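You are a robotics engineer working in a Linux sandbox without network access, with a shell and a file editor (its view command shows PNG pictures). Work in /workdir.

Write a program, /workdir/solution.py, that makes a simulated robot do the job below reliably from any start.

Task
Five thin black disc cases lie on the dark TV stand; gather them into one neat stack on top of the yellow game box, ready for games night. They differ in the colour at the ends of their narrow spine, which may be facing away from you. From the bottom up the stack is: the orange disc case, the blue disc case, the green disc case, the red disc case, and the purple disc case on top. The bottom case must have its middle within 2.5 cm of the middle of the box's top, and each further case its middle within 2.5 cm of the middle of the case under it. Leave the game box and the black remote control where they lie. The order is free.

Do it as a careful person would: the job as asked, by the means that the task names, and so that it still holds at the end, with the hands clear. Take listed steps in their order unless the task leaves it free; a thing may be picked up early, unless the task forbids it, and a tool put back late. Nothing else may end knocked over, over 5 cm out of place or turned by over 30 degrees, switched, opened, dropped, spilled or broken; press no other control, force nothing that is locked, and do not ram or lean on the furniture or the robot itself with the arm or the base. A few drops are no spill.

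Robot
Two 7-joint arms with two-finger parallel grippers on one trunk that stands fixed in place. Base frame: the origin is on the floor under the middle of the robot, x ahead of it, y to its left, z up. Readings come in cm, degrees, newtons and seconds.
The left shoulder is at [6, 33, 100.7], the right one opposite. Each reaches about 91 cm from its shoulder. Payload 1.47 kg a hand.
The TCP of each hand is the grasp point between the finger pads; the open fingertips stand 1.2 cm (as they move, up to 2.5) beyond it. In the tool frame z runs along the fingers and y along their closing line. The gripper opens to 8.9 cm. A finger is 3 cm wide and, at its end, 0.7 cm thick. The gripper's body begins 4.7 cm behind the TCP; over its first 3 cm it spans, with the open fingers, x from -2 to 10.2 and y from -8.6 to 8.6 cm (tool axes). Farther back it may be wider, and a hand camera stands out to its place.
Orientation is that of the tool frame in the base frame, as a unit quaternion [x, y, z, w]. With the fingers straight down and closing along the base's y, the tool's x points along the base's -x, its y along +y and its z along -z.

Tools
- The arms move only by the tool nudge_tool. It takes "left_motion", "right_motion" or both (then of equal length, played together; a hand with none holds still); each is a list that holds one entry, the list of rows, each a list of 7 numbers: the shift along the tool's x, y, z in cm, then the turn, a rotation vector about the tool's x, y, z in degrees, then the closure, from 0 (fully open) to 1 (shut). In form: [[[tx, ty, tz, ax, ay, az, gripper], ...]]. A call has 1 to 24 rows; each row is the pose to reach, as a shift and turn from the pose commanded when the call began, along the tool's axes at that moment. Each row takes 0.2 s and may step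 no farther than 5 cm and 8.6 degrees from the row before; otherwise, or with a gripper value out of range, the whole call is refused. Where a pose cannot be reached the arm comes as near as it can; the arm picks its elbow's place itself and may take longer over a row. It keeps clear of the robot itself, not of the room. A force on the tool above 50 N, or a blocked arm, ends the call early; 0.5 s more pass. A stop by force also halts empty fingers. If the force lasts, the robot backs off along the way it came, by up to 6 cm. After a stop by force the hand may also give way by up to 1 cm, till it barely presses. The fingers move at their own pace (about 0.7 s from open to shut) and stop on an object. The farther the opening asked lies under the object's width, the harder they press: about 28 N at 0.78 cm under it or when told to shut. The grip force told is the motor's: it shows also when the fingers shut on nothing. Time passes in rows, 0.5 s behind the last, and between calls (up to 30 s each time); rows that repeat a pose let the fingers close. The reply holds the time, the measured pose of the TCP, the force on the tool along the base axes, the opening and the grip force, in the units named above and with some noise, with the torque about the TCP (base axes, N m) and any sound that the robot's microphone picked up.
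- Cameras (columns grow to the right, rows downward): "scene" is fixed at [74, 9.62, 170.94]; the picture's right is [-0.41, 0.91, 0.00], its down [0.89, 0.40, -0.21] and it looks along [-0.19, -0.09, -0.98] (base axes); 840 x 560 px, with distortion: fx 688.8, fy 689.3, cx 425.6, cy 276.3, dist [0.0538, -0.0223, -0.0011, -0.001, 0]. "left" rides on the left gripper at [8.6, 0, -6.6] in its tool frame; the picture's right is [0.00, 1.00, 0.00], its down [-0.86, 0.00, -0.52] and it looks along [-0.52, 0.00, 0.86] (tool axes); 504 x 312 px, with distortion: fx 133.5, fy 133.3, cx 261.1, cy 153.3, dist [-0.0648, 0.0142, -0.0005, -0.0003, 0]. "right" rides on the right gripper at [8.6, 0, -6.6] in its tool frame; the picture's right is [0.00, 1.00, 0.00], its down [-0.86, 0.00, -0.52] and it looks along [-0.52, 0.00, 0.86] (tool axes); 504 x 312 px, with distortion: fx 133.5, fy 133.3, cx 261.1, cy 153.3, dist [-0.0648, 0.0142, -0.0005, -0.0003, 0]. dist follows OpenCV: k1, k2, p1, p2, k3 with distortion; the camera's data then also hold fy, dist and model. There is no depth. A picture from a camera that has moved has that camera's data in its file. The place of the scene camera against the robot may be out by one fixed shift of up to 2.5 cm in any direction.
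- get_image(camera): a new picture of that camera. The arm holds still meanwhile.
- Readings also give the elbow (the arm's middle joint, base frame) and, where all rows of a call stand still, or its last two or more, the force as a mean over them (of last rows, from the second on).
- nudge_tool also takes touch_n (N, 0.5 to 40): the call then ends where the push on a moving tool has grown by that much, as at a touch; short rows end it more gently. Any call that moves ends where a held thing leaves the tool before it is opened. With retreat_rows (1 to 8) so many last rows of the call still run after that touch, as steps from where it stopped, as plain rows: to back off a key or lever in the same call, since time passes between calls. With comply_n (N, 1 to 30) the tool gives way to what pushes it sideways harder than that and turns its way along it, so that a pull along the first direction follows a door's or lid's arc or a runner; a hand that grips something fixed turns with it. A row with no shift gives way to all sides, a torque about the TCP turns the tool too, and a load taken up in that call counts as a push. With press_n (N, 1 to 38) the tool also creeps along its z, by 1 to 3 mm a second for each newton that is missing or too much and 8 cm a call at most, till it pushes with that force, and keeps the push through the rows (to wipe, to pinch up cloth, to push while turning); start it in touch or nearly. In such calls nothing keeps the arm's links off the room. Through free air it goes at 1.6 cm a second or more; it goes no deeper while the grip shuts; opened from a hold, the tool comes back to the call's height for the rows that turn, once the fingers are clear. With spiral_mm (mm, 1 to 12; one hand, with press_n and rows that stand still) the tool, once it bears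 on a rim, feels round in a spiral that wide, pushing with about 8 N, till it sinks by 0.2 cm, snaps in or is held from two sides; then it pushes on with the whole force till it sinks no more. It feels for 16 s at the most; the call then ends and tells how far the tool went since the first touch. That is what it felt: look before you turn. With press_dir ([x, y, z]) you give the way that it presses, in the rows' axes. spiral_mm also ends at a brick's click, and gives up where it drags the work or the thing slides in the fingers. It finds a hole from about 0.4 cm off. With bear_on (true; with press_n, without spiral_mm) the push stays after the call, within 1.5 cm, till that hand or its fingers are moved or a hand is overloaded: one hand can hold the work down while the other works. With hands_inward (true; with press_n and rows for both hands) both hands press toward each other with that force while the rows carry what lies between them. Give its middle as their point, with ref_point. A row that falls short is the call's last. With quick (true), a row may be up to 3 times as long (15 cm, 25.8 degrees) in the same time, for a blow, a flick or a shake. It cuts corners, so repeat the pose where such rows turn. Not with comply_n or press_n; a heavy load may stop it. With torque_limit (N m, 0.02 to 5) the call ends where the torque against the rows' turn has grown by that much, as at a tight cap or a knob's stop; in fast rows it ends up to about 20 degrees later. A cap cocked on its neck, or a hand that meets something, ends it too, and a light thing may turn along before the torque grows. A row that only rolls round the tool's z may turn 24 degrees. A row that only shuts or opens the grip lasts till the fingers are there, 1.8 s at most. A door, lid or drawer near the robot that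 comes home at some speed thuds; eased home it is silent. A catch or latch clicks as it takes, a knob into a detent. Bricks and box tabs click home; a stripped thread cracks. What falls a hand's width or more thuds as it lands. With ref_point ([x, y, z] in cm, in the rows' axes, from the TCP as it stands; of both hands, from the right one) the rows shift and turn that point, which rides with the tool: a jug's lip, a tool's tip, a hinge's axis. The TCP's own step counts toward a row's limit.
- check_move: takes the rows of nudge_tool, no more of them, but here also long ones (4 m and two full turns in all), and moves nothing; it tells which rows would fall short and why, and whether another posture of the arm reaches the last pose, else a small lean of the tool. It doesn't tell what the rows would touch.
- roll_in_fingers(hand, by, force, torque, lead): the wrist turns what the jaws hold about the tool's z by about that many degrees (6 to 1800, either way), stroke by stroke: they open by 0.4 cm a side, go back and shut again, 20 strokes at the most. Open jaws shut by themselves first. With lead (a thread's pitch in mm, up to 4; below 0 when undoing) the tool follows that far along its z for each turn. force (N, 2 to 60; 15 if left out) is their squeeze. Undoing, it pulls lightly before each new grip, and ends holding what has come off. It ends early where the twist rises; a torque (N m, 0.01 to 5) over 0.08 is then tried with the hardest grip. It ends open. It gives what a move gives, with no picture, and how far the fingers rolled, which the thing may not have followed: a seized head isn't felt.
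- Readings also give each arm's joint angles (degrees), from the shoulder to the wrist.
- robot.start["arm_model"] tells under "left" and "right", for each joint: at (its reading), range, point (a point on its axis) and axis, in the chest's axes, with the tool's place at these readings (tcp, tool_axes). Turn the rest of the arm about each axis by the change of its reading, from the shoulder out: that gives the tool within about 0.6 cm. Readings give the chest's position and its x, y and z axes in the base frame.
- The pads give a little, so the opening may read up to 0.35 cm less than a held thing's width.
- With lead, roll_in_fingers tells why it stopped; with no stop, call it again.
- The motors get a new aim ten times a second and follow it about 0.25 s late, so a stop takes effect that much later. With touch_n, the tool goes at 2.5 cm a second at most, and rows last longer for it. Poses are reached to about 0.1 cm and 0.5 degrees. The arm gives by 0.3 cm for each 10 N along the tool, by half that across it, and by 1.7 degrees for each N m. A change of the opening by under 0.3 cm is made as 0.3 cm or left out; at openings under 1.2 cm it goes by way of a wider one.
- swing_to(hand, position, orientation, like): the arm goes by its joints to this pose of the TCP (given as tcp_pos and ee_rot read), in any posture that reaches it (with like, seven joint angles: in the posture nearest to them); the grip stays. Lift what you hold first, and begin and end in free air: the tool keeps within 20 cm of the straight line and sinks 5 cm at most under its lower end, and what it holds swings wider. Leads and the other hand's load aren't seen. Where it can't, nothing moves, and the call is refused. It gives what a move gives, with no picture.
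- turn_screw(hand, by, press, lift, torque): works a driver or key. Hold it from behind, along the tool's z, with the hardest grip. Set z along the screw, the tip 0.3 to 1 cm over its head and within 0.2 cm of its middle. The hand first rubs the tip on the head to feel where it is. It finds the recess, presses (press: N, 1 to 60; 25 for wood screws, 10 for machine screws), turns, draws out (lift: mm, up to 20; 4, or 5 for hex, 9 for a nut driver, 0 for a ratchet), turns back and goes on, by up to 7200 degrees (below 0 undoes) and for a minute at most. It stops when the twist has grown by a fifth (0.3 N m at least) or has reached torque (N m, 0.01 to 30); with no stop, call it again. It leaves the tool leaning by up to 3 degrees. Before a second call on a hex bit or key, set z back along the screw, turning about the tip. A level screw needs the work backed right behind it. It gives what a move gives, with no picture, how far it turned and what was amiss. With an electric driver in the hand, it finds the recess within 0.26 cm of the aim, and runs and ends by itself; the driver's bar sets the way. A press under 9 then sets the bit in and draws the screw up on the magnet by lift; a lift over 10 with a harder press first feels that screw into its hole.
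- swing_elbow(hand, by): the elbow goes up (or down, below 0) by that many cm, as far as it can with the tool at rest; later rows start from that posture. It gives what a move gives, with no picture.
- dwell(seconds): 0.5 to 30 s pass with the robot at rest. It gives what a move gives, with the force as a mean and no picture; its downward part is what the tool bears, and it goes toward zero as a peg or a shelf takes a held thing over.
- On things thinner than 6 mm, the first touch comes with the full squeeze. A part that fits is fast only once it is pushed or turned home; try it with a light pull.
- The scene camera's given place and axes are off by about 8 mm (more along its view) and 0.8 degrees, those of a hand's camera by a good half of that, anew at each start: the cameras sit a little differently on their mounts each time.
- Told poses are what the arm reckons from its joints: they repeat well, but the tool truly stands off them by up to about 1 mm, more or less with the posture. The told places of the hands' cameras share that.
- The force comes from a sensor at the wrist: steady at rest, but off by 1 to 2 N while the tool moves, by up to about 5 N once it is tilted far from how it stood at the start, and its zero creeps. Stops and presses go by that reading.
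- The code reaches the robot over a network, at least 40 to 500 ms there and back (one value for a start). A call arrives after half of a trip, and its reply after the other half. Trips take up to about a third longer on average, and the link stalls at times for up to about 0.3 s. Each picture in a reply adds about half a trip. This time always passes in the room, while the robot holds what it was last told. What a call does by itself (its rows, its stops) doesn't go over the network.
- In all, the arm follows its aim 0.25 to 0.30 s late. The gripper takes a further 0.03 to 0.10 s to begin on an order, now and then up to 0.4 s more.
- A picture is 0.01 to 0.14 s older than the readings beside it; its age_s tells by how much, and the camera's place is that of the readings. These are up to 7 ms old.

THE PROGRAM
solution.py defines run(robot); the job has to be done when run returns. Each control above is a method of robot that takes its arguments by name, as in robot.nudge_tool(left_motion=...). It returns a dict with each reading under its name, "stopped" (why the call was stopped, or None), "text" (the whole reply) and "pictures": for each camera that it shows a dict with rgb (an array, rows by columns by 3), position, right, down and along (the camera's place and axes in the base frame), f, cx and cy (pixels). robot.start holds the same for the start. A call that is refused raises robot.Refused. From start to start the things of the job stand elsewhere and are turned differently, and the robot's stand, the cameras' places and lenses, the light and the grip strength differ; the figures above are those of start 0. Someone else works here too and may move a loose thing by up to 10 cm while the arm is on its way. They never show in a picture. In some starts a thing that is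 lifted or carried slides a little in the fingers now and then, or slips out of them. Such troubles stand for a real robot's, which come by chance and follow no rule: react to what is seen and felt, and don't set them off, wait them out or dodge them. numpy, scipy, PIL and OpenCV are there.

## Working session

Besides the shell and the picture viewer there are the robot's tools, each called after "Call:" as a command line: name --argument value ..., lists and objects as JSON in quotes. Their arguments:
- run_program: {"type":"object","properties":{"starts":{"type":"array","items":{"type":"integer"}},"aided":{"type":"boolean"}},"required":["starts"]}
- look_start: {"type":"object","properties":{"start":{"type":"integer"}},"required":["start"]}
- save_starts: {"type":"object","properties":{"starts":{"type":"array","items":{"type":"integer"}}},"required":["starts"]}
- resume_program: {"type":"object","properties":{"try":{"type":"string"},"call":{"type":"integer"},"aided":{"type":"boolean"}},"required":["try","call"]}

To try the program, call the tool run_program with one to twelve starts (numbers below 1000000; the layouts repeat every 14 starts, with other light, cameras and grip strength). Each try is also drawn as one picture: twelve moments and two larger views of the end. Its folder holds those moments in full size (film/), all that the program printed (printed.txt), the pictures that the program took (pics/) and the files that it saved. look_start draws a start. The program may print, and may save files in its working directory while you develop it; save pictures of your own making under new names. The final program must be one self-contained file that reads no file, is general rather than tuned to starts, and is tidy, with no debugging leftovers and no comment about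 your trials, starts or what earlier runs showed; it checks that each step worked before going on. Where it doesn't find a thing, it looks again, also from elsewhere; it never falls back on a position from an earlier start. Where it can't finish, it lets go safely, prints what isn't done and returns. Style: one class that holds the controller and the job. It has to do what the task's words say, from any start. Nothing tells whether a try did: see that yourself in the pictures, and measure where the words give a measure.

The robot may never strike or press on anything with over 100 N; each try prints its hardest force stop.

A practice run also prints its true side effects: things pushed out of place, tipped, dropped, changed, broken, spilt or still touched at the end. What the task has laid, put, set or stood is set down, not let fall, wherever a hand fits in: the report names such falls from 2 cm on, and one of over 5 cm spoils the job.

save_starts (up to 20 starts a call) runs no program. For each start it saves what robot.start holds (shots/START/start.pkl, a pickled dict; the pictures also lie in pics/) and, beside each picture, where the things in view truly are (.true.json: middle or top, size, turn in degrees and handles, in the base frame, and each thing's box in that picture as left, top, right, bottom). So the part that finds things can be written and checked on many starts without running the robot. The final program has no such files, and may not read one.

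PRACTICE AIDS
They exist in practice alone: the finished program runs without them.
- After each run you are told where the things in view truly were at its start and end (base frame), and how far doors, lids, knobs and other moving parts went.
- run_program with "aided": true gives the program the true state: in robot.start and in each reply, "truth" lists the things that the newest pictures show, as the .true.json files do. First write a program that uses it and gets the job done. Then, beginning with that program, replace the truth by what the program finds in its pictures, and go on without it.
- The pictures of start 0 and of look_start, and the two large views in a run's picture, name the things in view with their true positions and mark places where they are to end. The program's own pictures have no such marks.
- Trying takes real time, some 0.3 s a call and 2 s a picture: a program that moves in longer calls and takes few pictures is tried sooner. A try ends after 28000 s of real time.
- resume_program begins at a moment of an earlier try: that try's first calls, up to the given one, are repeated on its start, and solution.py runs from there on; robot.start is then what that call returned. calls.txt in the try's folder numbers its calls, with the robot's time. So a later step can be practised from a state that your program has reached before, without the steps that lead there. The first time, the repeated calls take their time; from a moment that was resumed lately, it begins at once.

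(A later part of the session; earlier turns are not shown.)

```bash
cd /workdir && cat part_see.txt
```

```text
    def shoot(self, camera):
        """A new picture, with its corrected place and a `tone` layer of log brightness and two tints."""
        pic = dict(self.robot.get_image(camera=camera)['pictures'][camera], name=camera)
        pic['told'] = np.array(pic['position'], float), np.stack([pic['right'], pic['down'], pic['along']], 1)
        pic['at'], pic['axes'] = self.corrected(pic, self.fixes[camera])
        pic['rgb'] = np.asarray(pic['rgb'], np.float32)
        red, green, blue = np.moveaxis(np.log(pic['rgb'] + 8), -1, 0)
        pic['tone'] = np.dstack([(red + green + blue) / 6, red - blue, green - (red + blue) / 2])
        return pic

    @staticmethod
    def corrected(pic, fix):
        """The camera's place and axes after a shift and a turn on its mount."""
        at, axes = pic['told']
        return at + axes @ fix[:3], axes @ Rot.from_rotvec(fix[3:], degrees=True).as_matrix()

    @staticmethod
    def sample(pic, points, layer='tone'):
        """The picture's values at an array of points in the room; NaN out of view."""
        local = (points - pic['at']) @ pic['axes']
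        x, y = np.moveaxis(local[..., :2] / np.maximum(local[..., 2:], 1e-3), -1, 0)
        r2 = x * x + y * y
        k1, k2, p1, p2, k3 = pic.get('dist', np.zeros(5))
        gain = 1 + r2 * (k1 + r2 * (k2 + r2 * k3))
        u = pic['cx'] + pic['f'] * (x * gain + 2 * p1 * x * y + p2 * (r2 + 2 * x * x))
        v = pic['cy'] + pic.get('fy', pic['f']) * (y * gain + p1 * (r2 + 2 * y * y) + 2 * p2 * x * y)
        in_view = r2 < 1.3 * (pic['cx'] ** 2 + pic['cy'] ** 2) / pic['f'] ** 2
        maps = [np.where(in_view, a, -9).reshape(len(a), -1).astype(np.float32) for a in (u, v)]
        values = cv2.remap(pic[layer], *maps, cv2.INTER_LINEAR, borderValue=(np.nan,) * 4)
        return values.reshape(u.shape + (3,))

    @staticmethod
    def plane(xs, ys, z):
        return np.stack(np.broadcast_arrays(xs[:, None], ys, z), -1)

    @staticmethod
    def sides(yaw):
        """Unit vectors along a block's long and short side."""
        cos, sin = np.cos(np.radians(yaw)), np.sin(np.radians(yaw))
        return np.array([[cos, sin], [-sin, cos]])

    def crossings(self, pic, points, normal, reach, bright=False):
        """Near each point, the first clear change along the normal (or the end of a bright thing)."""
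        steps = np.arange(-reach - 0.3, reach + 0.31, 0.05)
        out, along = np.r_[normal, 0], np.array([-normal[1], normal[0], 0])
        grid = points[:, None, None] + steps[:, None, None] * out + np.linspace(-0.6, 0.6, 7)[:, None] * along
        slope = gaussian_filter1d(self.sample(pic, grid).mean(2), 2, axis=1, order=1)[:, 6:-6] / 0.05
        slope = -slope @ [2, 0, 2 / 3] if bright else np.linalg.norm(slope, axis=2)
        found = []
        for point, rise in zip(points, slope):
            if np.isfinite(rise).all():
                floor = max(0.8, rise.max()) if bright else max(0.15, 0.5 * rise.max())
                peaks = np.flatnonzero((rise[1:-1] >= floor) & (rise[1:-1] >= rise[:-2]) & (rise[1:-1] >= rise[2:]))
                found += [point + steps[i + 7] * out for i in peaks[:1]]
        return np.reshape(found, (-1, 3))

    def outline(self, pic, pose, size, top, reach):
        """Up to 36 edge points of a block: rows of x, y, z, its side's own normal and its half width."""
        rows, axes = [], self.sides(pose[2])
        for axis, sign in ((0, 1), (0, -1), (1, 1), (1, -1)):
            normal, half, length = sign * axes[axis], size[axis] / 2, size[1 - axis] / 2 - 1
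            middle = pose[:2] + half * normal
            shows_foot = size is BOX and (pic['at'][:2] - middle) @ normal > 0
            points = middle + np.linspace(-length, length, 9)[:, None] * axes[1 - axis]
            points = np.c_[points, np.full(9, top - size[2] * shows_foot)]
            for point in self.crossings(pic, points, normal, reach, bright=size is BOX):
                rows.append([*point, *sign * np.eye(2)[axis], half])
        return np.reshape(rows, (-1, 6))

    def misfit(self, pose, points, rows):
        return (((points[:, :2] - pose[:2]) @ self.sides(pose[2]).T) * rows[:, 3:5]).sum(1) - rows[:, 5]

    def fit(self, pic, pose, size, top, reaches=(0.9, 0.5)):
        """The pose near the given one that matches a block's outline, and the share of it that agrees."""
        for reach in reaches:
            rows, guess = self.outline(pic, pose, size, top, reach), pose
            pose = least_squares(lambda p: np.r_[self.misfit(p, rows, rows), (p - guess) * [0.1, 0.1, 0.01]],
                                 guess, loss='cauchy', f_scale=0.15).x
        return pose, np.sum(np.abs(self.misfit(pose, rows, rows)) < 0.25) / 36

    def scan(self, pic, top, low, high, count, turns):
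        """The best places, with their scores, for a plain dark grey rectangle of a case's size."""
        cell, rim = 0.25, 40
        grid = self.plane(*(np.arange(a - rim * cell, b + rim * cell, cell) for a, b in zip(low, high)), top)
        tone = self.sample(pic, grid)
        seen = cv2.erode(np.isfinite(tone[..., 0]).astype(np.float32), np.ones((7, 7), np.uint8))
        if not seen.any():
            return []
        tone = cv2.GaussianBlur(np.nan_to_num(tone), (0, 0), 1.2)
        gx, gy = (g * seen[..., None] for g in np.gradient(tone, axis=(0, 1)))
        xx, xy, yy = (gx * gx).sum(2), (gx * gy).sum(2), (gy * gy).sum(2)
        noise = 0.008 ** 2 + 5 * np.median((xx + yy)[seen > 0])
        span = np.arange(-rim, rim + 1) * cell
        offset = self.plane(span, span, 0)[..., :2]
        radius = np.linalg.norm(offset, axis=2)

        def mean(image, mask):
            mask = np.float32(mask / mask.sum())
            return cv2.filter2D(image * seen, -1, mask) / (cv2.filter2D(seen, -1, mask) + 1e-3)

        inner = radius < 5.3
        grain = sum(((g - cv2.GaussianBlur(g, (0, 0), 3)) ** 2).sum(2) for g in (gx, gy))    # blind to soft glare
        redness = mean(tone[..., 1], inner)
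        face = (0.15 - 1.5 * mean(grain / (grain + noise), inner) - 3 * np.maximum(redness - 0.1, 0)
                - 2 * np.maximum(mean(tone[..., 0], inner) - 2.45, 0)
                + 1.5 * np.clip(mean(tone[..., 1], radius > 8) - redness, -0.2, 0.12))
        edges, yaws = np.full(seen.shape, -9.0), np.zeros(seen.shape)
        for yaw in turns:
            u, v = np.moveaxis(np.abs(offset @ self.sides(yaw).T), -1, 0)
            ends = np.exp(-((u - CASE[0] / 2) / 0.25) ** 2) * (v < CASE[1] / 2)
            flanks = np.exp(-((v - CASE[1] / 2) / 0.25) ** 2) * (u < CASE[0] / 2)
            cos, sin = self.sides(2 * yaw)[0]
            lengthwise = np.float32(((xx - yy) * cos + 2 * xy * sin) / (xx + yy + noise))
            score = cv2.filter2D(lengthwise, -1, np.float32((ends - flanks) / (ends + flanks).sum()))
            yaws[score > edges] = yaw
            edges = np.maximum(edges, score)
        scores, places, yaws = (a[rim:-rim, rim:-rim] for a in (edges + face, grid[..., :2], yaws))
        found = []
        for _ in range(count):
            best = np.unravel_index(np.argmax(scores), scores.shape)
            found.append((np.r_[places[best], yaws[best]], float(scores[best])))
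            scores[np.linalg.norm(places - places[best], axis=2) < 7] = -9
        return found

    def find_cases(self, pic, top, low=(42, -58), high=(105, 58), count=7, least=1.3, turns=ANY_TURN):
        """Poses of the cases whose tops lie at that height, the clearest first."""
        found = []
        for guess, score in self.scan(pic, top, low, high, count, turns):
            if score > 0.4:
                pose, share = self.fit(pic, guess, CASE, top)
                if score + share > least:
                    found.append((score + share, pose))
        return [pose for _, pose in sorted(found, key=lambda item: -item[0])]

    @staticmethod
    def yellow(rgb):
        red, green, blue = np.moveaxis(rgb, -1, 0)
        vivid = np.minimum(red, green) - blue > np.maximum(35, 0.25 * green)
        return np.uint8(vivid & (green > 0.75 * red) & (green < 1.15 * red))

    def guess_height(self, pic):
        """The stand's height, from how long the box looks in the scene camera."""
        mask = cv2.morphologyEx(self.yellow(pic['rgb']), cv2.MORPH_CLOSE, np.ones((5, 5), np.uint8))
        blobs = cv2.findContours(mask, cv2.RETR_EXTERNAL, cv2.CHAIN_APPROX_SIMPLE)[0]
        if not blobs:
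            raise RuntimeError('the game box is not in sight')
        pixels = max(blobs, key=cv2.contourArea)[:, 0]
        rays = np.c_[(pixels - [pic['cx'], pic['cy']]) / pic['f'], np.ones(len(pixels))] @ pic['axes'].T
        length = max(cv2.minAreaRect(np.float32(rays[:, :2] / rays[:, 2:]))[1])
        return pic['at'][2] - (BOX[0] + 0.5) / max(length, 1e-3) - BOX[2]

    def find_box(self, pic):
        """The box's pose and the share of its outline that agrees."""
        cell = 0.25
        grid = self.plane(np.arange(45, 115, cell), np.arange(-60, 60, cell), self.table + BOX[2])
        rgb = np.nan_to_num(self.sample(pic, grid, 'rgb'))
        yellow = cv2.morphologyEx(self.yellow(rgb), cv2.MORPH_OPEN, np.ones((3, 3), np.uint8))
        if yellow.sum() * cell ** 2 < 10:
            return None, 0
        bright = rgb[..., 1] > 0.9 * np.median(rgb[yellow > 0][:, 1])
        mask = np.float32(cv2.dilate(yellow, np.ones((25, 25), np.uint8)) * bright | yellow)
        span = np.arange(-56, 57) * cell
        offset = self.plane(span, span, 0)[..., :2]
        tries = []
        for yaw in range(0, 180, 5):
            inset = np.min(BOX[:2] / 2 - np.abs(offset @ self.sides(yaw).T), axis=2)
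            score = cv2.filter2D(mask, -1, np.float32(1.0 * (inset > 0) - 0.5 * (inset > -1.5)))
            best = np.unravel_index(np.argmax(score), score.shape)
            tries.append((score[best], *grid[best][:2], yaw))
        return self.fit(pic, np.array(max(tries)[1:]), BOX, self.table + BOX[2], (1.5, 0.8, 0.5))

    def find_edge(self, pics, cases):
        """The stand's front edge: the line before the cases that all views show in the same place."""
        ys = np.arange(cases[:, 1].min() - 5, cases[:, 1].max() + 5, 1.0)
        xs = np.arange(-25, -2, 0.1) + cases[:, 0].min()
        tries = []
        for slope in np.arange(-0.12, 0.121, 0.008):
            grid = self.plane(xs, ys, self.table) + np.outer(slope * ys, [1, 0, 0])
            score = np.ones(len(xs))
            for pic in pics:
                rise = np.nan_to_num(gaussian_filter1d(self.sample(pic, grid), 2, axis=0, order=1) / 0.1)
                rise = np.linalg.norm(gaussian_filter1d(rise, 1.5, axis=1), axis=2)
                score *= np.mean(rise / (rise + 0.4), axis=1)
            tries.append((score.max(), slope, xs[np.argmax(score)]))
        line = np.array(max(tries)[1:])
        ys = ys[np.abs(ys[:, None] - cases[:, 1]).min(1) > CASE[1] / 2 + 1]
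        points = np.c_[np.polyval(line, ys), ys, np.full(len(ys), self.table)]
        points = np.vstack([self.crossings(pic, points, np.array([-1.0, 0]), 0.8) for pic in pics])
        if len(points) < 8:
            raise RuntimeError("the stand's front edge is not in sight")
        return least_squares(lambda p: np.r_[np.polyval(p, points[:, 1]) - points[:, 0], 0.1 * (p - line)],
                             line, loss='cauchy', f_scale=0.15).x

    def spine_votes(self, pic, pose, top):
        """How much of each colour shows beside a white label on a case's sides that face the camera."""
        votes, axes = np.zeros(len(HUES)), self.sides(pose[2])
        for axis, sign in ((0, 1), (0, -1), (1, 1), (1, -1)):
            normal, half = sign * axes[axis], CASE[1 - axis] / 2
            middle = np.r_[pose[:2] + normal * CASE[axis] / 2, top - CASE[2] / 2]
            view = pic['at'] - middle
            facing = view[:2] @ normal / np.linalg.norm(view)
            if facing < 0.25:
                continue
            along, up = np.arange(-half - 0.5, half + 0.51, 0.2), np.linspace(-1, 1, 15) * (0.9 + 0.6 / facing)
            grid = middle + along[:, None] * np.r_[axes[1 - axis], 0] + up[:, None, None] * np.array([0, 0, 1])
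            rgb = np.nan_to_num(self.sample(pic, grid, 'rgb')) + 4
            label = np.abs(along) < half - 2.5
            white = np.percentile(rgb[:, label].min(2), 75, axis=1)
            row = 2 + np.argmax(gaussian_filter1d(white, 1.2)[2:-2])
            if white[row] < 1.25 * max(white[:row].min(), white[row:].min()):
                continue
            tint = np.float32(rgb[row] / np.percentile(rgb[row, label], 75, axis=0))
            hue, saturation, value = cv2.cvtColor(tint[None], cv2.COLOR_RGB2HSV)[0].T
            vivid = np.clip((saturation - 0.15) / 0.15, 0, 1) * (value > 0.45) * (value < 1.25)
            apart = (hue[:, None] - list(HUES.values()) + 180) % 360 - 180
            ends = np.abs(along) > half - 1.9
            votes += 2 * np.mean(vivid[ends, None] * np.exp(-(apart[ends] / 15) ** 2), axis=0)
        return votes

    def note(self, pic, thing, pose):
        """Keeps the outline of a thing on the stand (0 is the box) for the calibration."""
        size = CASE if thing else BOX
        rows = self.outline(pic, pose, size, self.table + size[2], 0.7)
        self.notes.append((pic, thing, (rows[:, :3] - pic['at']) @ pic['axes'], rows[:, 2] - self.table, rows))

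    def calibrate(self, poses):
        """Solves together for the cameras' mounting errors, the stand's height and the things' poses."""
        spread = np.array([[1.2] * 3 + [0.5] * 3, [0.27] * 6, [0.27] * 6])
        first = np.r_[np.ravel([self.fixes[camera] for camera in CAMERAS]), self.table, np.ravel(poses)]

        def residuals(x):
            fixes, table, things = x[:18].reshape(3, 6), x[18], x[19:].reshape(-1, 3)
            parts = [np.ravel(fixes / spread), 0.01 * (x[18:] - first[18:])]
            for pic, thing, rays, heights, rows in self.notes:
                at, axes = self.corrected(pic, fixes[CAMERAS.index(pic['name'])])
                rays = rays @ axes.T
                points = at + rays * ((table + heights - at[2]) / rays[:, 2])[:, None]
                error = self.misfit(things[thing], points, rows) / 0.15
                parts.append(0.5 * error / (1 + error ** 2) ** 0.375)
            return np.concatenate(parts)

        x = least_squares(residuals, first, max_nfev=30).x
        self.fixes, self.table = dict(zip(CAMERAS, x[:18].reshape(3, 6))), x[18]
        return x[19:].reshape(-1, 3)
```

```bash
cd /workdir && cat part_job.txt; cat dev.txt; cat build.py
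```

```text
    def edge_x(self, y):
        return np.polyval(self.edge, y)

    def top_of(self, colour):
        """Height of a case's upper face."""
        if colour in self.stack:
            return self.table + BOX[2] + CASE[2] * (self.stack.index(colour) + 1)
        return self.table + CASE[2]

    def support(self, layer):
        """Pose and size of what bears that layer of the stack."""
        return (self.cases[self.stack[layer - 1]], CASE) if layer else (self.box, BOX)

    def goal(self, layer):
        """Where a layer's middle belongs: over the box's middle, as near as the layer below allows."""
        below = self.support(layer)[0][:2]
        toward = self.box[:2] - below
        return below + toward * min(1, 0.8 / (np.linalg.norm(toward) + 1e-6))

    def view_from(self, position, pitch):
        """A hand's picture with its TCP at that place."""
        hand = self.hand_for(position[1])
        axes = self.frame(pitch)
        way = [(np.array([45, 0.8 * position[1], self.table + 22]), axes), (np.array(position, float), axes)]
        self.swing(hand, way, STEEP)
        self.move(hand, *way[1], grip=OPEN)
        pic = self.shoot(hand)
        self.move(hand, *way[0])
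        return pic

    def survey(self):
        """Finds the stand, the box and the five cases, and brings the cameras into line with each other."""
        for hand, side in SIDE.items():
            self.move(hand, np.array([40, 22 * side, self.tcp(hand)[2]]), grip=OPEN)
        scene = self.shoot('scene')
        self.table = self.guess_height(scene)
        box, share = self.find_box(scene)
        if share < 0.3:
            raise RuntimeError('the game box is not in sight')
        self.notes = []
        self.note(scene, 0, box)
        poses = list(self.calibrate([box]))
        poses += self.find_cases(scene, self.table + CASE[2])[:len(ORDER)]
        if len(poses) == 1:
            raise RuntimeError('no disc case is in sight')
        for thing in range(1, len(poses)):
            self.note(scene, thing, poses[thing])
        front, middle = min(pose[0] for pose in poses[1:]), np.mean([pose[1] for pose in poses[1:]])

        facing, above = [], []
        for hand, side in SIDE.items():
            self.move(hand, np.array([max(front - 16, 40), middle / 2 + 19 * side, self.table + 20.5]))
            facing.append(self.shoot(hand))
        for ahead, aside in ((-3, 18), (-3, -18), (2, 38), (2, -38), (8, 15), (8, -15)):
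            if len(above) >= 2 and len(poses) > len(ORDER):
                break
            pic = self.view_from([front + ahead, middle / 2 + aside, self.table + 22.5], 65 if ahead < 5 else 40)
            above.append(pic)
            for pose in self.find_cases(pic, self.table + CASE[2], pic['at'][:2] - [15, 28], pic['at'][:2] + 28, 4, 1.1):
                apart = [np.linalg.norm(pose[:2] - known[:2]) for known in poses]
                if min(apart) > 11 and len(poses) <= len(ORDER):
                    poses.append(pose)
                    self.note(pic, len(poses) - 1, pose)
                elif min(apart[1:]) < 5:
                    self.note(pic, 1 + np.argmin(apart[1:]), pose)
        if len(poses) <= len(ORDER):
            raise RuntimeError(f'only {len(poses) - 1} disc cases were found')

        for last in (False, True):
            poses, self.notes = self.calibrate(poses), []
            for pic in [scene] + facing + above:
                pic['at'], pic['axes'] = self.corrected(pic, self.fixes[pic['name']])
                for thing, pose in enumerate(poses):
                    if not last and (pic is scene or abs(pose[1] - pic['at'][1]) < 28):
                        self.note(pic, thing, pose)
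        self.box, cases = poses[0], poses[1:]
        self.edge = self.find_edge([scene] + above[:2], cases)
        self.lanes = cases[:, 1].min(), cases[:, 1].max()
        self.name_cases(cases, facing + above)
        for hand in SIDE:
            self.park(hand)

    def name_cases(self, cases, pics):
        """Tells the cases apart by their spines, looking from behind and from close by where needed."""
        def read(pic):
            return np.array([self.spine_votes(pic, pose, self.table + CASE[2]) for pose in cases])

        votes = sum(read(pic) for pic in pics)
        looks = [(case, ahead, pitch) for ahead, pitch in ((13, 50), (-14, 35)) for case in range(len(cases))]
        for case, ahead, pitch in looks + [(None, 0, 0)]:
            colours = linear_sum_assignment(votes, maximize=True)[1]
            own = votes[range(len(cases)), colours]
            sure = (own > 0.5) & (own > 0.65 * votes.sum(1))
            if sure.sum() >= len(cases) - 1:
                self.cases = {ORDER[colour]: pose for colour, pose in zip(colours, cases)}
                return
            if case is not None and not sure[case]:
                votes += read(self.view_from([cases[case, 0] + ahead, cases[case, 1], self.table + 13], pitch))
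        raise RuntimeError("the spines' colours could not be read")

    def track(self, pic, colour, reach=12, turns=SMALL_TURN, top=None):
        """Finds a case anew near its last place. Returns whether it was seen."""
        last, yaw = self.cases[colour][:2], self.cases[colour][2]
        found = self.find_cases(pic, top or self.top_of(colour), last - reach, last + reach, 3, 1.1, yaw + turns)
        if colour not in self.stack and top is None:
            others = [pose[:2] for name, pose in self.cases.items() if name != colour]
            found = [pose for pose in found if np.linalg.norm(pose[:2] - others, axis=1).min() > 3]
        if found:
            self.cases[colour] = found[0]
        return bool(found)

    def track_box(self, pic):
        """Follows the box, with what lies on it, if it has been moved."""
        box, share = self.find_box(pic)
        in_place = self.fit(pic, self.box, BOX, self.table + BOX[2], (0.5,))[1]
        if share > in_place + 0.2 and np.linalg.norm(box[:2] - self.box[:2]) > 1:
            for colour in self.stack:
                self.cases[colour] = self.cases[colour] + np.r_[box[:2] - self.box[:2], 0]
            self.box = box

    def review(self):
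        """Finds the box, the stack and the loose cases anew. Returns the colours that were seen."""
        pic = self.shoot('scene')
        self.track_box(pic)
        found = self.find_cases(pic, self.table + CASE[2])
        found = [pose for pose in found if np.linalg.norm(pose[:2] - self.box[:2]) > 8
                 and pose[0] > self.edge_x(pose[1]) - 2]
        if self.stack and len(found) > len(ORDER) - len(self.stack):
            print(f'The {self.stack.pop()} case has come off the stack.')
        loose = [colour for colour in ORDER if colour not in self.stack]
        seen = set(colour for colour in self.stack[-1:] if self.track(pic, colour, 8))
        if loose and found:
            apart = np.array([[np.linalg.norm(pose[:2] - self.cases[colour][:2]) for pose in found] for colour in loose])
            for i, j in zip(*linear_sum_assignment(np.sqrt(apart))):
                if apart[i, j] < 35:
                    self.cases[loose[i]] = found[j]
                    seen.add(loose[i])
        return seen

    def search(self, colour):
        """Looks for a case with both arms out of the picture, then with the hands' cameras."""
        for hand in SIDE:
            self.park(hand)
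        if colour in self.review():
            return True
        x, y = self.cases[colour][:2]
        for aside in (0, 15, -15):
            spot = [min(x - 4, 66), np.clip(y + aside, -42, 42), self.table + 22]
            if self.track(self.view_from(spot, 50), colour, 25, ANY_TURN):
                return True
        return False

    # ---- Sliding a case with the fingertips ----

    def overhang(self, pose):
        return self.edge_x(pose[1]) - pose[0] + CASE[0] / 2

    @staticmethod
    def skew(pose):
        return (pose[2] + 90) % 180 - 90

    def can_be_pinched(self, pose):
        return abs(self.overhang(pose) - OVERHANG) < 0.75 and abs(self.skew(pose)) < 7

    def overlap(self, places, yaw, other, size):
        """How deep a case at each of these places would cut into another block."""
        mine, theirs = self.sides(yaw), self.sides(other[2])
        axes = np.vstack([mine, theirs])
        reach = np.abs(axes @ mine.T) @ CASE[:2] / 2 + np.abs(axes @ theirs.T) @ size[:2] / 2
        return np.maximum(np.min(reach + 0.4 - np.abs((places - other[:2]) @ axes.T), axis=1), 0)

    def route(self, colour):
        """The corners of a case's way: to its place on the stack, or past the others to the edge."""
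        pose = self.cases[colour]
        if colour in self.stack:
            return [self.goal(self.stack.index(colour))]
        blocks = [(self.box, BOX)] + [(other, CASE) for name, other in self.cases.items() if name != colour]
        lanes = np.clip(pose[1] + np.arange(-30, 31), self.lanes[0] - 0.5, self.lanes[1] + 0.5)
        tries = []
        for lane in lanes:
            end = np.array([self.edge_x(lane) + CASE[0] / 2 - OVERHANG, lane])
            for corners in ([end], [np.array([pose[0], lane]), end], [np.array([pose[0] - 4, lane]), end]):
                legs = list(zip([pose[:2]] + corners, corners))
                places = np.vstack([np.linspace(a, b, 20 // len(legs)) for a, b in legs])
                cost = len(legs) + sum(np.linalg.norm(b - a) for a, b in legs) + 50 * max(end[0] - places[:, 0].min(), 0)
                cost += 3 * sum(self.overlap(places, pose[2], *block).sum() for block in blocks)
                cost += 20 * sum(self.overlap(end[None], 0, *block)[0] for block in blocks)
                tries.append((cost, corners))
        return min(tries, key=lambda item: item[0])[1]

    def press_point(self, colour, pitch):
        """Where the TCP goes so that the tips bear on a well supported part of the case."""
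        middle = self.cases[colour][:2]
        if colour in self.stack:
            middle = (middle + self.route(colour)[0]) / 2
        return middle + [1.5 if pitch > 50 else -0.5, 0]

    def press(self, hand, colour, axes, pitch):
        """Sets both fingertips lightly on a case, following it if it has been moved."""
        expected = self.top_of(colour) + PRESS_HEIGHT
        hover = max(self.table + 15, expected + 7)
        for _ in range(5):
            aim = self.press_point(colour, pitch)
            self.move(hand, np.r_[aim, hover], axes, grip=SPREAD)
            touched = self.move(hand, np.r_[aim, expected + 4], axes, step=1, touch=4)
            if not touched and not self.track(self.shoot(hand), colour):
                self.move(hand, np.r_[aim, hover + 3], axes)
                if not self.track(self.shoot(hand), colour, 15, ANY_TURN):
                    raise RuntimeError(f'the {colour} case is not where it was')
            if np.linalg.norm(self.press_point(colour, pitch) - aim) < 1:
                if touched or self.move(hand, np.r_[aim, expected - 0.8], axes, step=0.3, touch=3):
                    higher = self.tcp(hand)[2] - expected
                    if not self.felt and abs(higher) < 0.75:
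                        self.table, self.felt = self.table + higher, True
                    self.move(hand, self.tcp(hand) - [0, 0, 0.2], axes)
                    return
                if colour in self.stack:
                    self.stack.remove(colour)
                    raise RuntimeError(f'the {colour} case is not on the stack')
            self.move(hand, np.r_[aim, hover], axes)
        raise RuntimeError(f'the fingertips found no hold on the {colour} case')

    def slide(self, colour):
        """Slides a case along its route, and turns it toward square, under the fingertips."""
        pose = self.cases[colour]
        hand = self.hand_for(pose[1])
        pitch = 65 if pose[0] < 69 else 35
        heading = np.clip(self.skew(pose), -40, 40) / 2 * (abs(self.skew(pose)) > 3)
        axes, end_axes = self.frame(pitch, heading=heading), self.frame(pitch, heading=-heading)
        aim, height = self.press_point(colour, pitch), self.top_of(colour) + PRESS_HEIGHT
        way = [(np.array([45, 0.8 * pose[1], self.table + 22]), axes), (np.r_[aim, self.table + 16], axes), (np.r_[aim, height], axes)]
        way += [(np.r_[corner + aim - pose[:2], height], end_axes) for corner in self.route(colour)]
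        self.swing(hand, way + [(way[-1][0] + [-3, 0, 12], end_axes)], STEEP)
        self.press(hand, colour, axes, pitch)

        corners = self.route(colour)
        lever = (self.tcp(hand)[:2] - self.cases[colour][:2]) @ self.sides(-2 * heading)
        for corner in corners:
            self.move(hand, np.r_[corner + lever, self.tcp(hand)[2]], end_axes, step=1.5)
        self.cases[colour] = np.r_[corners[-1], self.cases[colour][2] - 2 * heading]
        self.move(hand, self.tcp(hand) + [0, 0, 2], end_axes)
        self.move(hand, np.r_[corners[-1] - [3, 0], max(self.table + 18.5, height + 6)], self.frame(pitch))
        seen = self.track(self.shoot(hand), colour, turns=ANY_TURN if heading else SMALL_TURN)
        self.withdraw(hand)
        if not seen and not self.search(colour):
            raise RuntimeError(f'the {colour} case cannot be found')

    # ---- Carrying a case ----

    def setback(self, hand, aside):
        """How far short of its goal the next case is set down, for the hand to clear what is below.

        `aside` is how far left of the case's middle the fingers hold it.
        """
        layer = len(self.stack)
        goal, (pose, size) = self.goal(layer), self.support(layer)
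        spots = np.stack(np.meshgrid(np.linspace(-0.5, 0.5, 49), np.linspace(-0.5, 0.5, 25)), -1).reshape(-1, 2)
        x, y = (pose[:2] + (spots * size[:2]) @ self.sides(pose[2]) - goal - [0, aside]).T
        outward = y * SIDE[hand]
        room = np.r_[x[np.abs(y) < 2], x[(outward > -3) & (outward < 11)] + 7]
        return max(0, BITE - CASE[0] / 2 + 0.7 - room.min(initial=9))

    def check_colour(self, pic, colour):
        """Renames two cases, and raises, if this spine plainly has another loose case's colour."""
        votes = self.spine_votes(pic, self.cases[colour], self.top_of(colour))
        shown = ORDER[np.argmax(votes)]
        if shown != colour and shown not in self.stack and votes.max() > max(0.4, 0.8 * votes.sum()):
            self.cases[colour], self.cases[shown] = self.cases[shown], self.cases[colour]
            raise RuntimeError(f'the case taken for {colour} is {shown}')

    def pinch(self, colour):
        """Takes an overhanging case by its faces and lifts it. Returns the hand."""
        hand = self.hand_for(self.cases[colour][1])
        aside = min(np.arange(-3.5, 3.6, 0.5), key=lambda a: self.setback(hand, a) + 0.3 * abs(a))

        def grasp():
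            pose = self.cases[colour]
            front = pose[0] - CASE[0] / 2 - aside * np.tan(np.radians(self.skew(pose)))
            tips = min(front + BITE, self.edge_x(pose[1] + aside) - 0.8)
            return np.array([tips - TIP, pose[1] + aside, self.table + CASE[2] / 2])

        flat, carrying = self.level(hand), self.level(hand, 4)
        at, (before, down) = grasp(), self.places(hand, np.array([CASE[0] / 2 - BITE + TIP, -aside]))
        way = [(np.array([at[0] + 4, 0.7 * at[1], self.table + 18]), self.level(hand, 5)),
               (at + [-3.5, 0, 7], self.level(hand, 12)), (at + [-3.5, 0, 0.8], self.level(hand, 24)),
               (at, flat), (at + [0, 0, 7], flat), (before, carrying), (down, carrying)]
        self.swing(hand, way, LEVEL)
        self.move(hand, *way[1], grip=READY)
        self.move(hand, *way[2], step=2)
        self.track(self.shoot('scene'), colour)
        self.check_colour(self.shoot(hand), colour)
        if np.linalg.norm(grasp() - at) > 1.5 or abs(self.overhang(self.cases[colour]) - OVERHANG) > 1.1:
            raise RuntimeError(f'the {colour} case has been moved')
        at = (at + grasp()) / 2
        if self.move(hand, at, flat, step=1, touch=4):
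            raise RuntimeError(f'the fingers met something at the {colour} case')
        self.set_grip(hand, SHUT)
        if not self.holds_case(hand):
            raise RuntimeError(f'the fingers missed the {colour} case')
        self.picked_at, lead = at, self.cases[colour] - np.r_[at[:2], 0]
        self.carry(hand, colour, lead, at + [0, 0, 7], flat, 2)
        return hand

    def places(self, hand, lead):
        """TCP places before the stack and at set-down, for a case whose middle lies `lead` from the TCP."""
        layer = len(self.stack)
        top = self.table + BOX[2] + layer * CASE[2]
        short = self.setback(hand, -lead[1]) + CASE[0] / 2 - BITE + TIP - lead[0]
        x, y = self.goal(layer) - [np.clip(short, 0, 4.8), 0] - lead[:2]
        return np.array([min(x - 12, self.edge_x(y) + 4), y, top + 3.2]), np.array([x, y, top + CASE[2] / 2 + 0.95])

    def carry(self, hand, colour, lead, position, axes, step, touch=None):
        """Moves with a case in the hand, keeping track of where it is."""
        try:
            self.move(hand, position, axes, step=step, touch=touch)
        finally:
            self.cases[colour] = lead + np.r_[self.tcp(hand)[:2], 0]
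        if not self.holds_case(hand):
            raise RuntimeError(f'the {colour} case slipped out of the fingers')

    def lead_of(self, hand, colour, pic=None):
        """The held case's pose from the TCP; found anew in a picture, as it may slide in the fingers."""
        if pic:
            self.track(pic, colour, 4, top=self.tcp(hand)[2] + 0.25)
        return self.cases[colour] - np.r_[self.tcp(hand)[:2], 0]

    def set_down(self, hand, colour):
        """Lays the held case on the stack, a little short, and lets go."""
        axes = self.level(hand, 4)
        lead = self.lead_of(hand, colour)
        self.carry(hand, colour, lead, self.places(hand, lead)[0], axes, 3)
        pic = self.shoot('scene')
        self.track_box(pic)
        for below in self.stack[-1:]:
            if self.track(pic, below, 8) and self.misplaced(below):
                raise RuntimeError(f'the {below} case has been moved')
        lead = self.lead_of(hand, colour, pic)
        self.carry(hand, colour, lead, self.places(hand, lead)[1] + [0, 0, 1.5], axes, 2)
        slid = self.lead_of(hand, colour, self.shoot('scene'))
        if np.linalg.norm(slid[:2] - lead[:2]) > 0.5:
            lead = slid
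            self.carry(hand, colour, lead, self.places(hand, lead)[1] + [0, 0, 1.5], axes, 1)
        self.carry(hand, colour, lead, self.places(hand, lead)[1], axes, 0.3, touch=3)
        self.set_grip(hand, RELEASE)
        self.picked_at = None
        self.stack.append(colour)
        self.move(hand, self.tcp(hand) - [BITE + 1.5, 0, 0], axes, step=1.5)

    def push_flush(self, hand, colour):
        """Pushes the top case home by its near side with shut fingertips."""
        axes, layer = self.level(hand, 10), len(self.stack) - 1
        end = np.array([self.goal(layer)[0] - CASE[0] / 2 - TIP, self.cases[colour][1], self.top_of(colour)])
        self.move(hand, np.r_[min(self.tcp(hand)[0], end[0] - 1), end[1:]], axes, grip=SHUT)
        self.set_grip(hand, SHUT)
        self.move(hand, end, axes, step=0.6, touch=4)
        self.cases[colour][0] = max(self.cases[colour][0], self.tcp(hand)[0] + TIP + CASE[0] / 2)
        self.move(hand, self.tcp(hand) + [-6, 0, 3], axes)
        self.move(hand, np.array([self.edge_x(end[1]) - 3, end[1] + 10 * SIDE[hand], self.table + 18]), axes)

    # ---- The job ----

    def misplaced(self, colour):
        """Whether a stacked case lies too far off the middle below it, or too skew, to build on."""
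        below, pose = self.support(self.stack.index(colour))[0], self.cases[colour]
        return np.linalg.norm(pose[:2] - below[:2]) > 1.7 or abs(self.skew(pose)) > 15

    def advance(self):
        """Checks the stack and does the next step. Returns True once the job is seen to be done."""
        seen = self.review()
        for colour in self.stack[-1:]:
            if colour not in seen and not self.search(colour):
                raise RuntimeError(f'the {colour} case cannot be found')
            if self.misplaced(colour):
                print(f'Centring the {colour} case.')
                self.slide(colour)
                return False
        if len(self.stack) == len(ORDER):
            return True
        colour = ORDER[len(self.stack)]
        if colour not in seen and not self.search(colour):
            if np.linalg.norm(self.cases[colour][:2] - self.box[:2]) > 10:
                raise RuntimeError(f'the {colour} case cannot be found')
            self.stack.append(colour)       # it may have fallen on the stack: the touch in slide() tells
            self.track(self.shoot('scene'), colour, 8, ANY_TURN)
            self.slide(colour)
            return False
        for _ in range(6):
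            if self.can_be_pinched(self.cases[colour]):
                hand = self.pinch(colour)
                self.set_down(hand, colour)
                self.push_flush(hand, colour)
                print(f'The {colour} case is on the stack.')
                return False
            self.slide(colour)
        raise RuntimeError(f'the {colour} case would not slide to the edge')

    def recover(self):
        """Puts a held case back where it was taken, and draws the hands back."""
        for hand in set(SIDE) - self.parked:
            if self.picked_at is not None and self.holds_case(hand):
                above = np.r_[self.picked_at[:2], max(self.tcp(hand)[2], self.picked_at[2] + 7)]
                self.move(hand, np.r_[self.tcp(hand)[:2], above[2]], self.level(hand), step=2)
                self.move(hand, above, step=3)
                self.move(hand, self.picked_at, step=0.8, touch=4)
            self.set_grip(hand, READY)
            if self.edge is not None:
                self.withdraw(hand)
        self.picked_at = None

    def run(self):
        troubles = (RuntimeError, self.robot.Refused)
        done, setbacks = False, 0
        for _ in range(30):
            try:
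                if setbacks:
                    self.recover()
                if setbacks >= 5:
                    break
                if not self.cases:
                    self.survey()
                done, setbacks = self.advance(), 0
                if done:
                    break
            except troubles as trouble:
                print(f'Setback: {trouble}.')
                setbacks += 1
                if setbacks > 6:
                    break
        for hand in SIDE if self.edge is not None else ():
            try:
                self.park(hand)
            except troubles as trouble:
                print(f'The {hand} hand could not be parked: {trouble}.')
        if done:
            print('Done: all five cases are stacked on the box.')
        else:
            left = ORDER[len(self.stack):]
            print('Not done: ' + (f"not stacked are {', '.join(left)}." if left else 'the top case is not seen in its place.'))


# dev logging only
import time, contextlib, traceback
np.set_printoptions(precision=2, suppress=True, linewidth=200)
class Dev(CaseStacker):
    calls = 0; T0 = time.time(); npic = 0
    def move(s, hand, position, axes=None, grip=None, step=4.0, touch=None, exact=True):
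        s.calls += 1
        if s.calls > 300 or time.time() - s.T0 > 2400: raise KeyboardInterrupt
        try: return super().move(hand, position, axes, grip, step, touch, exact)
        finally:
            st = s.state
            print('  %.0f' % st['time_s'], hand[0], s.tcp(hand), 'e%.2f' % np.linalg.norm(s.tcp(hand) - position), st[hand + '_force'], 'gap', st[hand + '_finger_gap'], (st['stopped'] or '')[:110].split('by as much')[0], [l for l in st['text'].split('\n') if 'sound' in l or 'heard' in l or 'microph' in l] or '')
    def swing(s, hand, way, family):
        super().swing(hand, way, family); print('  swing', hand, s.tcp(hand), s.state[hand + '_joint angles'])
    def shoot(s, camera):
        get = s.robot.get_image
        class R:
            def get_image(_, camera):
                r = get(camera=camera); s.truth = r.get('truth'); return r
        keep, s.robot = s.robot, R()
        try: return super().shoot(camera)
        finally: s.robot = keep
    def err(s, p):
        T = [t['centre'] for t in (s.truth or []) if t['name'] == 'disc case']
        if not T: return ''
        T = np.array(T); d = np.linalg.norm(T[:, :2] - p[:2], axis=1); t = T[np.argmin(d - 0.01 * T[:, 2])]
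        return 'true %s err %s' % (t, p[:2] - t[:2])
    def find_cases(s, pic, top, *a, **k):
        s.sc = []
        r = super().find_cases(pic, top, *a, **k)
        print('    find', pic['name'], ' '.join(s.sc)); return r
    def scan(s, *a):
        r = super().scan(*a); s.q = [x[1] for x in r if x[1] > 0.4]; return r
    def fit(s, pic, pose, size, *a):
        r = super().fit(pic, pose, size, *a)
        if size is CASE: s.sc.append('%.2f+%.2f%s' % (s.q.pop(0), r[1], np.round(r[0], 1)))
        else: print('    box', r)
        return r
    def track(s, pic, colour, *a, **k):
        r = super().track(pic, colour, *a, **k); print('    TRACK', colour, r, s.cases[colour], s.err(s.cases[colour])); return r
    def name_cases(s, cases, pics):
        print('table', s.table, 'edge', s.edge, 'box', s.box, s.fixes)
        print(cases); print(sum(np.array([s.spine_votes(p, c, s.table + 1.4) for c in cases]) for p in pics))
        super().name_cases(cases, pics)
    def check_colour(s, pic, colour):
        print('    votes', s.spine_votes(pic, s.cases[colour], s.top_of(colour))); super().check_colour(pic, colour)
def run(robot):
    with open('log.txt', 'w') as f, contextlib.redirect_stdout(f):
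        try: Dev(robot).run()
        except BaseException: print('CRASH', traceback.format_exc())
    print('\n'.join(l for l in open('log.txt').read().split('\n') if l[:3] in ('Set', 'Don', 'Not', 'CRA', 'Cen')))
import sys
s=open('job.py').read().replace('#SEE\n',open('part_see.txt').read()).replace('#JOB\n',open('part_job.txt').read())
open('final.py','w').write(s)
if len(sys.argv)>1: s+=open(sys.argv[1]).read()
open('solution.py','w').write(s)
```

```bash
cd /workdir && ls runs/011_start48 runs/011_start48/film; grep -n "" runs/011_start48/log.txt | sed -n '150,260p' | cut -c1-220
```

```text
runs/011_start48:
calls.txt
film
film.png
log.txt
pics
printed.txt
solution.py

runs/011_start48/film:
00_0s.png
01_28s.png
02_66s.png
03_78s.png
04_108s.png
05_126s.png
06_171s.png
07_194s.png
08_235s.png
09_270s.png
10_331s.png
11_349s.png
150:    box (array([ 80.09,   6.26, 107.82]), np.float64(0.7777777777777778))
151:    find scene 1.05+1.00[80.2  6.4  0.3]
152:    TRACK blue True [80.16  6.4   0.27] true [80.2  6.5 74.7] err [-0.04 -0.1 ]
153:    find scene 0.95+0.94[64.2  5.9 -0.5]
154:    TRACK green True [64.17  5.91 -0.49] true [64.   5.9 78.1] err [0.17 0.01]
155:  184 r [69.96  6.5  78.6 ] e0.09 [-0.2, -0.1, -1.0] gap 1.4  
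156:    find scene 0.87+0.94[76.1  6.2 -0.5]
157:    TRACK green True [76.05  6.19 -0.49] true [76.1  6.2 78.2] err [-0.05 -0.01]
158:  186 r [69.87  6.55 77.12] e0.03 [0.1, -0.1, -0.8] gap 1.4  
159:  186 r [69.88  6.56 77.13] e0.02 [0.2, -0.4, -0.5] gap 3.51  
160:  188 r [65.09  6.57 77.21] e0.12 [0.3, -0.3, -0.6] gap 3.51  
161:  189 r [65.38  6.35 77.44] e0.65 [0.2, 0.0, 4.9] gap 1.48  
162:  190 r [65.38  6.35 77.44] e0.00 [0.1, -0.1, 5.0] gap 1.48  
163:  192 r [68.02  6.45 77.54] e2.57 [0.0, -0.4, 2.5] gap 1.43 stopped in row 6 (right hand): the force on the tool changed  
164:  194 r [61.96  6.48 80.52] e0.07 [0.1, -0.4, -0.9] gap 1.4  
165:  196 r [52.1  -3.81 85.7 ] e0.09 [0.0, -0.2, -0.9] gap 1.4  
166:The green case is on the stack.
167:    box (array([ 80.11,   6.28, 107.9 ]), np.float64(0.7777777777777778))
168:    box (array([ 80.12,   6.28, 107.9 ]), np.float64(0.7777777777777778))
169:    find scene 1.14+1.00[ 63.2 -34.8   0.4] 1.12+0.89[63.2 38.5  0.2] 0.97+0.47[79.6  6.7 -0.1] 0.86+0.61[ 56.1  -4.1 -86.8] 0.41+0.06[106.2  12.7  89.2] 0.40+0.17[ 82.5 -57.   -2.8]
170:The green case has come off the stack.
171:    find scene 1.06+1.00[80.2  6.4  0.4]
172:    TRACK blue True [80.22  6.41  0.37] true [80.2  6.5 74.7] err [ 0.02 -0.09]
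173:Setback: it found no way there; nothing moved.
174:  199 r [52.04 -3.82 85.67] e0.07 [0.3, -0.2, 0.0] gap 4.39  
175:  200 r [52.1  -3.79 85.67] e0.07 [0.3, -0.6, 0.0] gap 4.39  ['heard: thud']
176:  200 r [51.97 -3.87 86.61] e0.10 [0.2, -0.3, -0.2] gap 4.39  
177:    box (array([ 80.11,   6.28, 107.93]), np.float64(0.7777777777777778))
178:    box (array([ 80.12,   6.28, 107.86]), np.float64(0.7777777777777778))
179:    find scene 1.14+1.00[ 63.2 -34.8   0.2] 1.11+0.92[63.2 38.5  0.2] 0.97+0.50[79.6  7.5  1. ] 0.40+0.06[106.2  12.7  89.2] 0.40+0.19[ 82.2 -57.2  -6. ]
180:    find scene 1.07+1.00[80.2  6.4  0.4]
181:    TRACK blue True [80.21  6.41  0.37] true [80.2  6.5 74.7] err [ 0.01 -0.09]
182:  swing right [ 39.04 -39.93  92.66] [-74.2, -22.2, 40.2, 142.4, -135.6, -41.4, 115.9]
183:    box (array([ 80.11,   6.28, 107.92]), np.float64(0.7777777777777778))
184:    box (array([ 80.12,   6.28, 107.86]), np.float64(0.7777777777777778))
185:    find scene 1.14+1.00[ 63.2 -34.8   0.3] 1.12+0.89[63.2 38.5  0.2] 0.97+0.50[79.6  7.5  1. ] 0.41+0.06[106.3  13.5  89.8] 0.40+0.17[ 82.6 -56.9  -2.2]
186:    find scene 1.07+1.00[80.2  6.4  0.4]
187:    TRACK blue True [80.21  6.4   0.36] true [80.2  6.5 74.7] err [ 0.01 -0.1 ]
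188:  swing right [45.05 -3.33 89.67] [-2.7, -2.0, 44.6, 139.9, -69.2, 26.0, 102.2]
189:  212 r [52.16 -4.01 89.68] e0.08 [0.0, 0.5, 0.1] gap 8.89  
190:  214 r [44.92 -3.32 89.65] e0.10 [0.2, -0.1, -0.2] gap 8.89  
191:    find right 0.47+0.44[ 81.1   9.  -89.5] 0.43+0.28[ 61.1  19.4 -88. ]
192:    TRACK green False [ 56.12  -4.08 -86.81] true [80.1  6.2 73.3] err [-23.98 -10.28]
193:  swing right [ 38.98 -40.01  92.69] [-75.3, -22.4, 40.5, 142.6, -134.6, -42.0, 114.3]
194:  swing left [44.96  8.76 89.69] [87.9, -12.2, -51.1, 146.1, -80.9, 31.1, 103.9]
195:  220 l [52.2  10.95 89.72] e0.10 [0.5, -0.4, 0.3] gap 8.89  
196:  221 l [44.94  8.68 89.73] e0.10 [0.4, -0.7, 0.3] gap 8.89  
197:    find left 0.47+0.50[ 61.3 -20.1 -90. ] 0.42+0.39[ 81.1   5.4 -85.6]
198:    TRACK green False [ 56.12  -4.08 -86.81] true [80.1  6.2 73.3] err [-23.98 -10.28]
199:  swing left [38.99 40.05 92.65] [93.3, 28.0, -131.7, 144.2, -126.6, -46.7, 106.5]
200:  swing right [ 45.02 -15.32  89.67] [-55.4, -4.4, 104.8, 144.0, 104.4, -26.5, -62.0]
201:  230 r [ 52.14 -18.91  89.65] e0.17 [-0.1, 0.3, 0.1] gap 8.89  
202:  232 r [ 45.   -15.47  89.67] e0.21 [-0.1, -0.3, -0.5] gap 8.89  
203:    find right 0.55+0.28[62.1 15.2 -0.9] 0.48+0.31[62.1  8.4  0.9] 0.45+0.53[ 42.4 -21.9 -89.6]
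204:    TRACK green False [ 56.12  -4.08 -86.81] true [80.1  6.2 73.3] err [-23.98 -10.28]
205:Setback: the green case cannot be found.
206:  233 r [ 44.99 -15.38  89.7 ] e0.10 [0.2, 0.0, 0.0] gap 4.45  
207:  234 r [ 44.99 -15.38  89.7 ] e0.00 [-0.1, -0.1, 0.1] gap 4.45  
208:  235 r [ 45.   -15.42  86.66] e0.04 [-0.2, 0.0, -0.3] gap 4.45  
209:    box (array([ 80.12,   6.28, 107.89]), np.float64(0.7777777777777778))
210:    box (array([ 80.12,   6.28, 107.86]), np.float64(0.7777777777777778))
211:    find scene 1.12+1.00[ 63.2 -34.8   0.2] 1.11+0.83[63.2 38.5  0.3] 0.97+0.50[79.6  6.6  0. ] 0.41+0.06[106.3  13.5  89.8]
212:    find scene 1.06+1.00[80.2  6.4  0.4]
213:    TRACK blue True [80.2   6.4   0.43] true [80.2  6.5 74.7] err [ 0.  -0.1]
214:  swing right [ 39.03 -40.07  92.7 ] [-75.2, -22.2, 40.8, 142.2, -135.3, -41.9, 115.2]
215:    box (array([ 80.11,   6.28, 107.93]), np.float64(0.7777777777777778))
216:    box (array([ 80.12,   6.28, 107.86]), np.float64(0.7777777777777778))
217:    find scene 1.14+1.00[ 63.2 -34.8   0.2] 1.11+0.86[63.2 38.5  0.1] 0.97+0.50[79.6  6.7  0. ] 0.41+0.06[106.3  13.8  90.1] 0.40+0.19[ 82.2 -57.2  -6.2]
218:    find scene 1.06+1.00[80.2  6.4  0.4]
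219:    TRACK blue True [80.21  6.39  0.43] true [80.2  6.5 74.7] err [ 0.01 -0.11]
220:  swing right [45.03 -3.33 89.68] [-0.9, -2.1, 42.8, 140.0, -69.7, 25.9, 103.0]
221:  246 r [52.12 -4.03 89.62] e0.07 [0.0, 0.0, -0.1] gap 8.89  
222:  247 r [44.97 -3.3  89.68] e0.05 [0.2, 0.0, 0.0] gap 8.89  
223:    find right 0.45+0.44[ 81.1   9.1 -90.1] 0.42+0.31[ 61.   19.7 -89. ]
224:    TRACK green False [ 56.12  -4.08 -86.81] true [80.1  6.2 73.3] err [-23.98 -10.28]
225:  swing right [ 39.03 -40.01  92.66] [-75.2, -22.0, 40.9, 142.1, -135.4, -41.9, 115.4]
226:  swing left [45.02  8.7  89.7 ] [88.4, -12.2, -51.6, 146.1, -81.2, 31.1, 103.9]
227:  254 l [52.16 10.98 89.65] e0.08 [0.8, -0.5, 0.6] gap 8.89  
228:  255 l [44.91  8.72 89.7 ] e0.10 [0.1, -0.6, 0.9] gap 8.89  
229:    find left 0.47+0.50[ 61.3 -20.1 -90.2] 0.40+0.44[ 81.5   5.6 -89.8]
230:    TRACK green False [ 56.12  -4.08 -86.81] true [80.1  6.2 73.3] err [-23.98 -10.28]
231:  swing left [39.04 40.02 92.66] [92.2, 28.4, -130.9, 144.0, -126.3, -47.3, 106.3]
232:  swing right [ 45.04 -15.31  89.69] [-55.7, -4.9, 105.0, 143.8, 104.9, -26.3, -62.3]
233:  264 r [ 52.09 -19.    89.63] e0.09 [0.1, 0.1, -0.2] gap 8.89  
234:  266 r [ 45.06 -15.36  89.63] e0.12 [-0.1, -0.2, -0.2] gap 8.89  
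235:    find right 0.56+0.33[62.1 15.7 -1. ] 0.51+0.33[62.1  8.7  1.6] 0.47+0.58[ 42.4 -22.1 -89.7]
236:    TRACK green False [ 56.12  -4.08 -86.81] true [80.1  6.2 73.3] err [-23.98 -10.28]
237:Setback: the green case cannot be found.
238:  267 r [ 45.05 -15.35  89.63] e0.01 [0.3, -0.2, 0.0] gap 4.39  
239:  268 r [ 45.05 -15.35  89.63] e0.00 [0.1, 0.0, -0.2] gap 4.39  
240:  270 r [ 44.94 -15.26  86.72] e0.15 [0.1, 0.1, -0.1] gap 4.39  
241:    box (array([ 80.12,   6.28, 107.89]), np.float64(0.7777777777777778))
242:    box (array([ 80.12,   6.28, 107.86]), np.float64(0.7777777777777778))
243:    find scene 1.12+1.00[ 63.2 -34.8   0.2] 1.11+0.92[63.2 38.5  0.2] 0.96+0.47[79.6  6.7 -0.3] 0.41+0.06[106.2  13.5  89.6] 0.40+0.17[ 82.6 -56.9  -2.2]
244:    find scene 1.06+1.00[80.2  6.4  0.4]
245:    TRACK blue True [80.2   6.4   0.38] true [80.2  6.5 74.7] err [-0.  -0.1]
246:  swing right [ 38.93 -40.02  92.63] [-74.8, -22.4, 40.3, 142.7, -135.0, -41.7, 115.0]
247:    box (array([ 80.11,   6.28, 107.93]), np.float64(0.7777777777777778))
248:    box (array([ 80.12,   6.28, 107.86]), np.float64(0.7777777777777778))
249:    find scene 1.14+1.00[ 63.2 -34.8   0.2] 1.11+0.92[63.2 38.5  0.2] 0.97+0.47[79.6  6.7 -0.3] 0.41+0.06[104.6  12.8  71.8] 0.40+0.19[ 82.2 -57.2  -6.1]
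250:    find scene 1.07+1.00[80.2  6.4  0.4]
251:    TRACK blue True [80.21  6.4   0.41] true [80.2  6.5 74.7] err [ 0.01 -0.1 ]
252:  swing right [44.93 -3.26 89.64] [-1.7, -1.9, 43.8, 139.9, -69.4, 26.2, 102.6]
253:  281 r [52.21 -4.11 89.67] e0.10 [-0.1, -0.1, 0.1] gap 8.84  
254:  282 r [44.91 -3.3  89.67] e0.10 [0.0, 0.0, 0.3] gap 8.84  
255:    find right 0.47+0.39[ 81.1   9.1 -90.4] 0.43+0.31[ 61.1  19.8 -89.1]
256:    TRACK green False [ 56.12  -4.08 -86.81] true [80.1  6.2 73.3] err [-23.98 -10.28]
257:  swing right [ 39.02 -39.97  92.68] [-74.6, -22.5, 40.3, 142.7, -134.9, -41.6, 115.0]
258:  swing left [44.97  8.74 89.7 ] [89.3, -12.6, -52.5, 146.1, -81.4, 31.4, 104.2]
259:  289 l [52.19 10.91 89.7 ] e0.08 [0.8, -0.5, 0.2] gap 8.89  
260:  291 l [44.95  8.78 89.66] e0.07 [0.9, -0.5, 0.4] gap 8.89  
```

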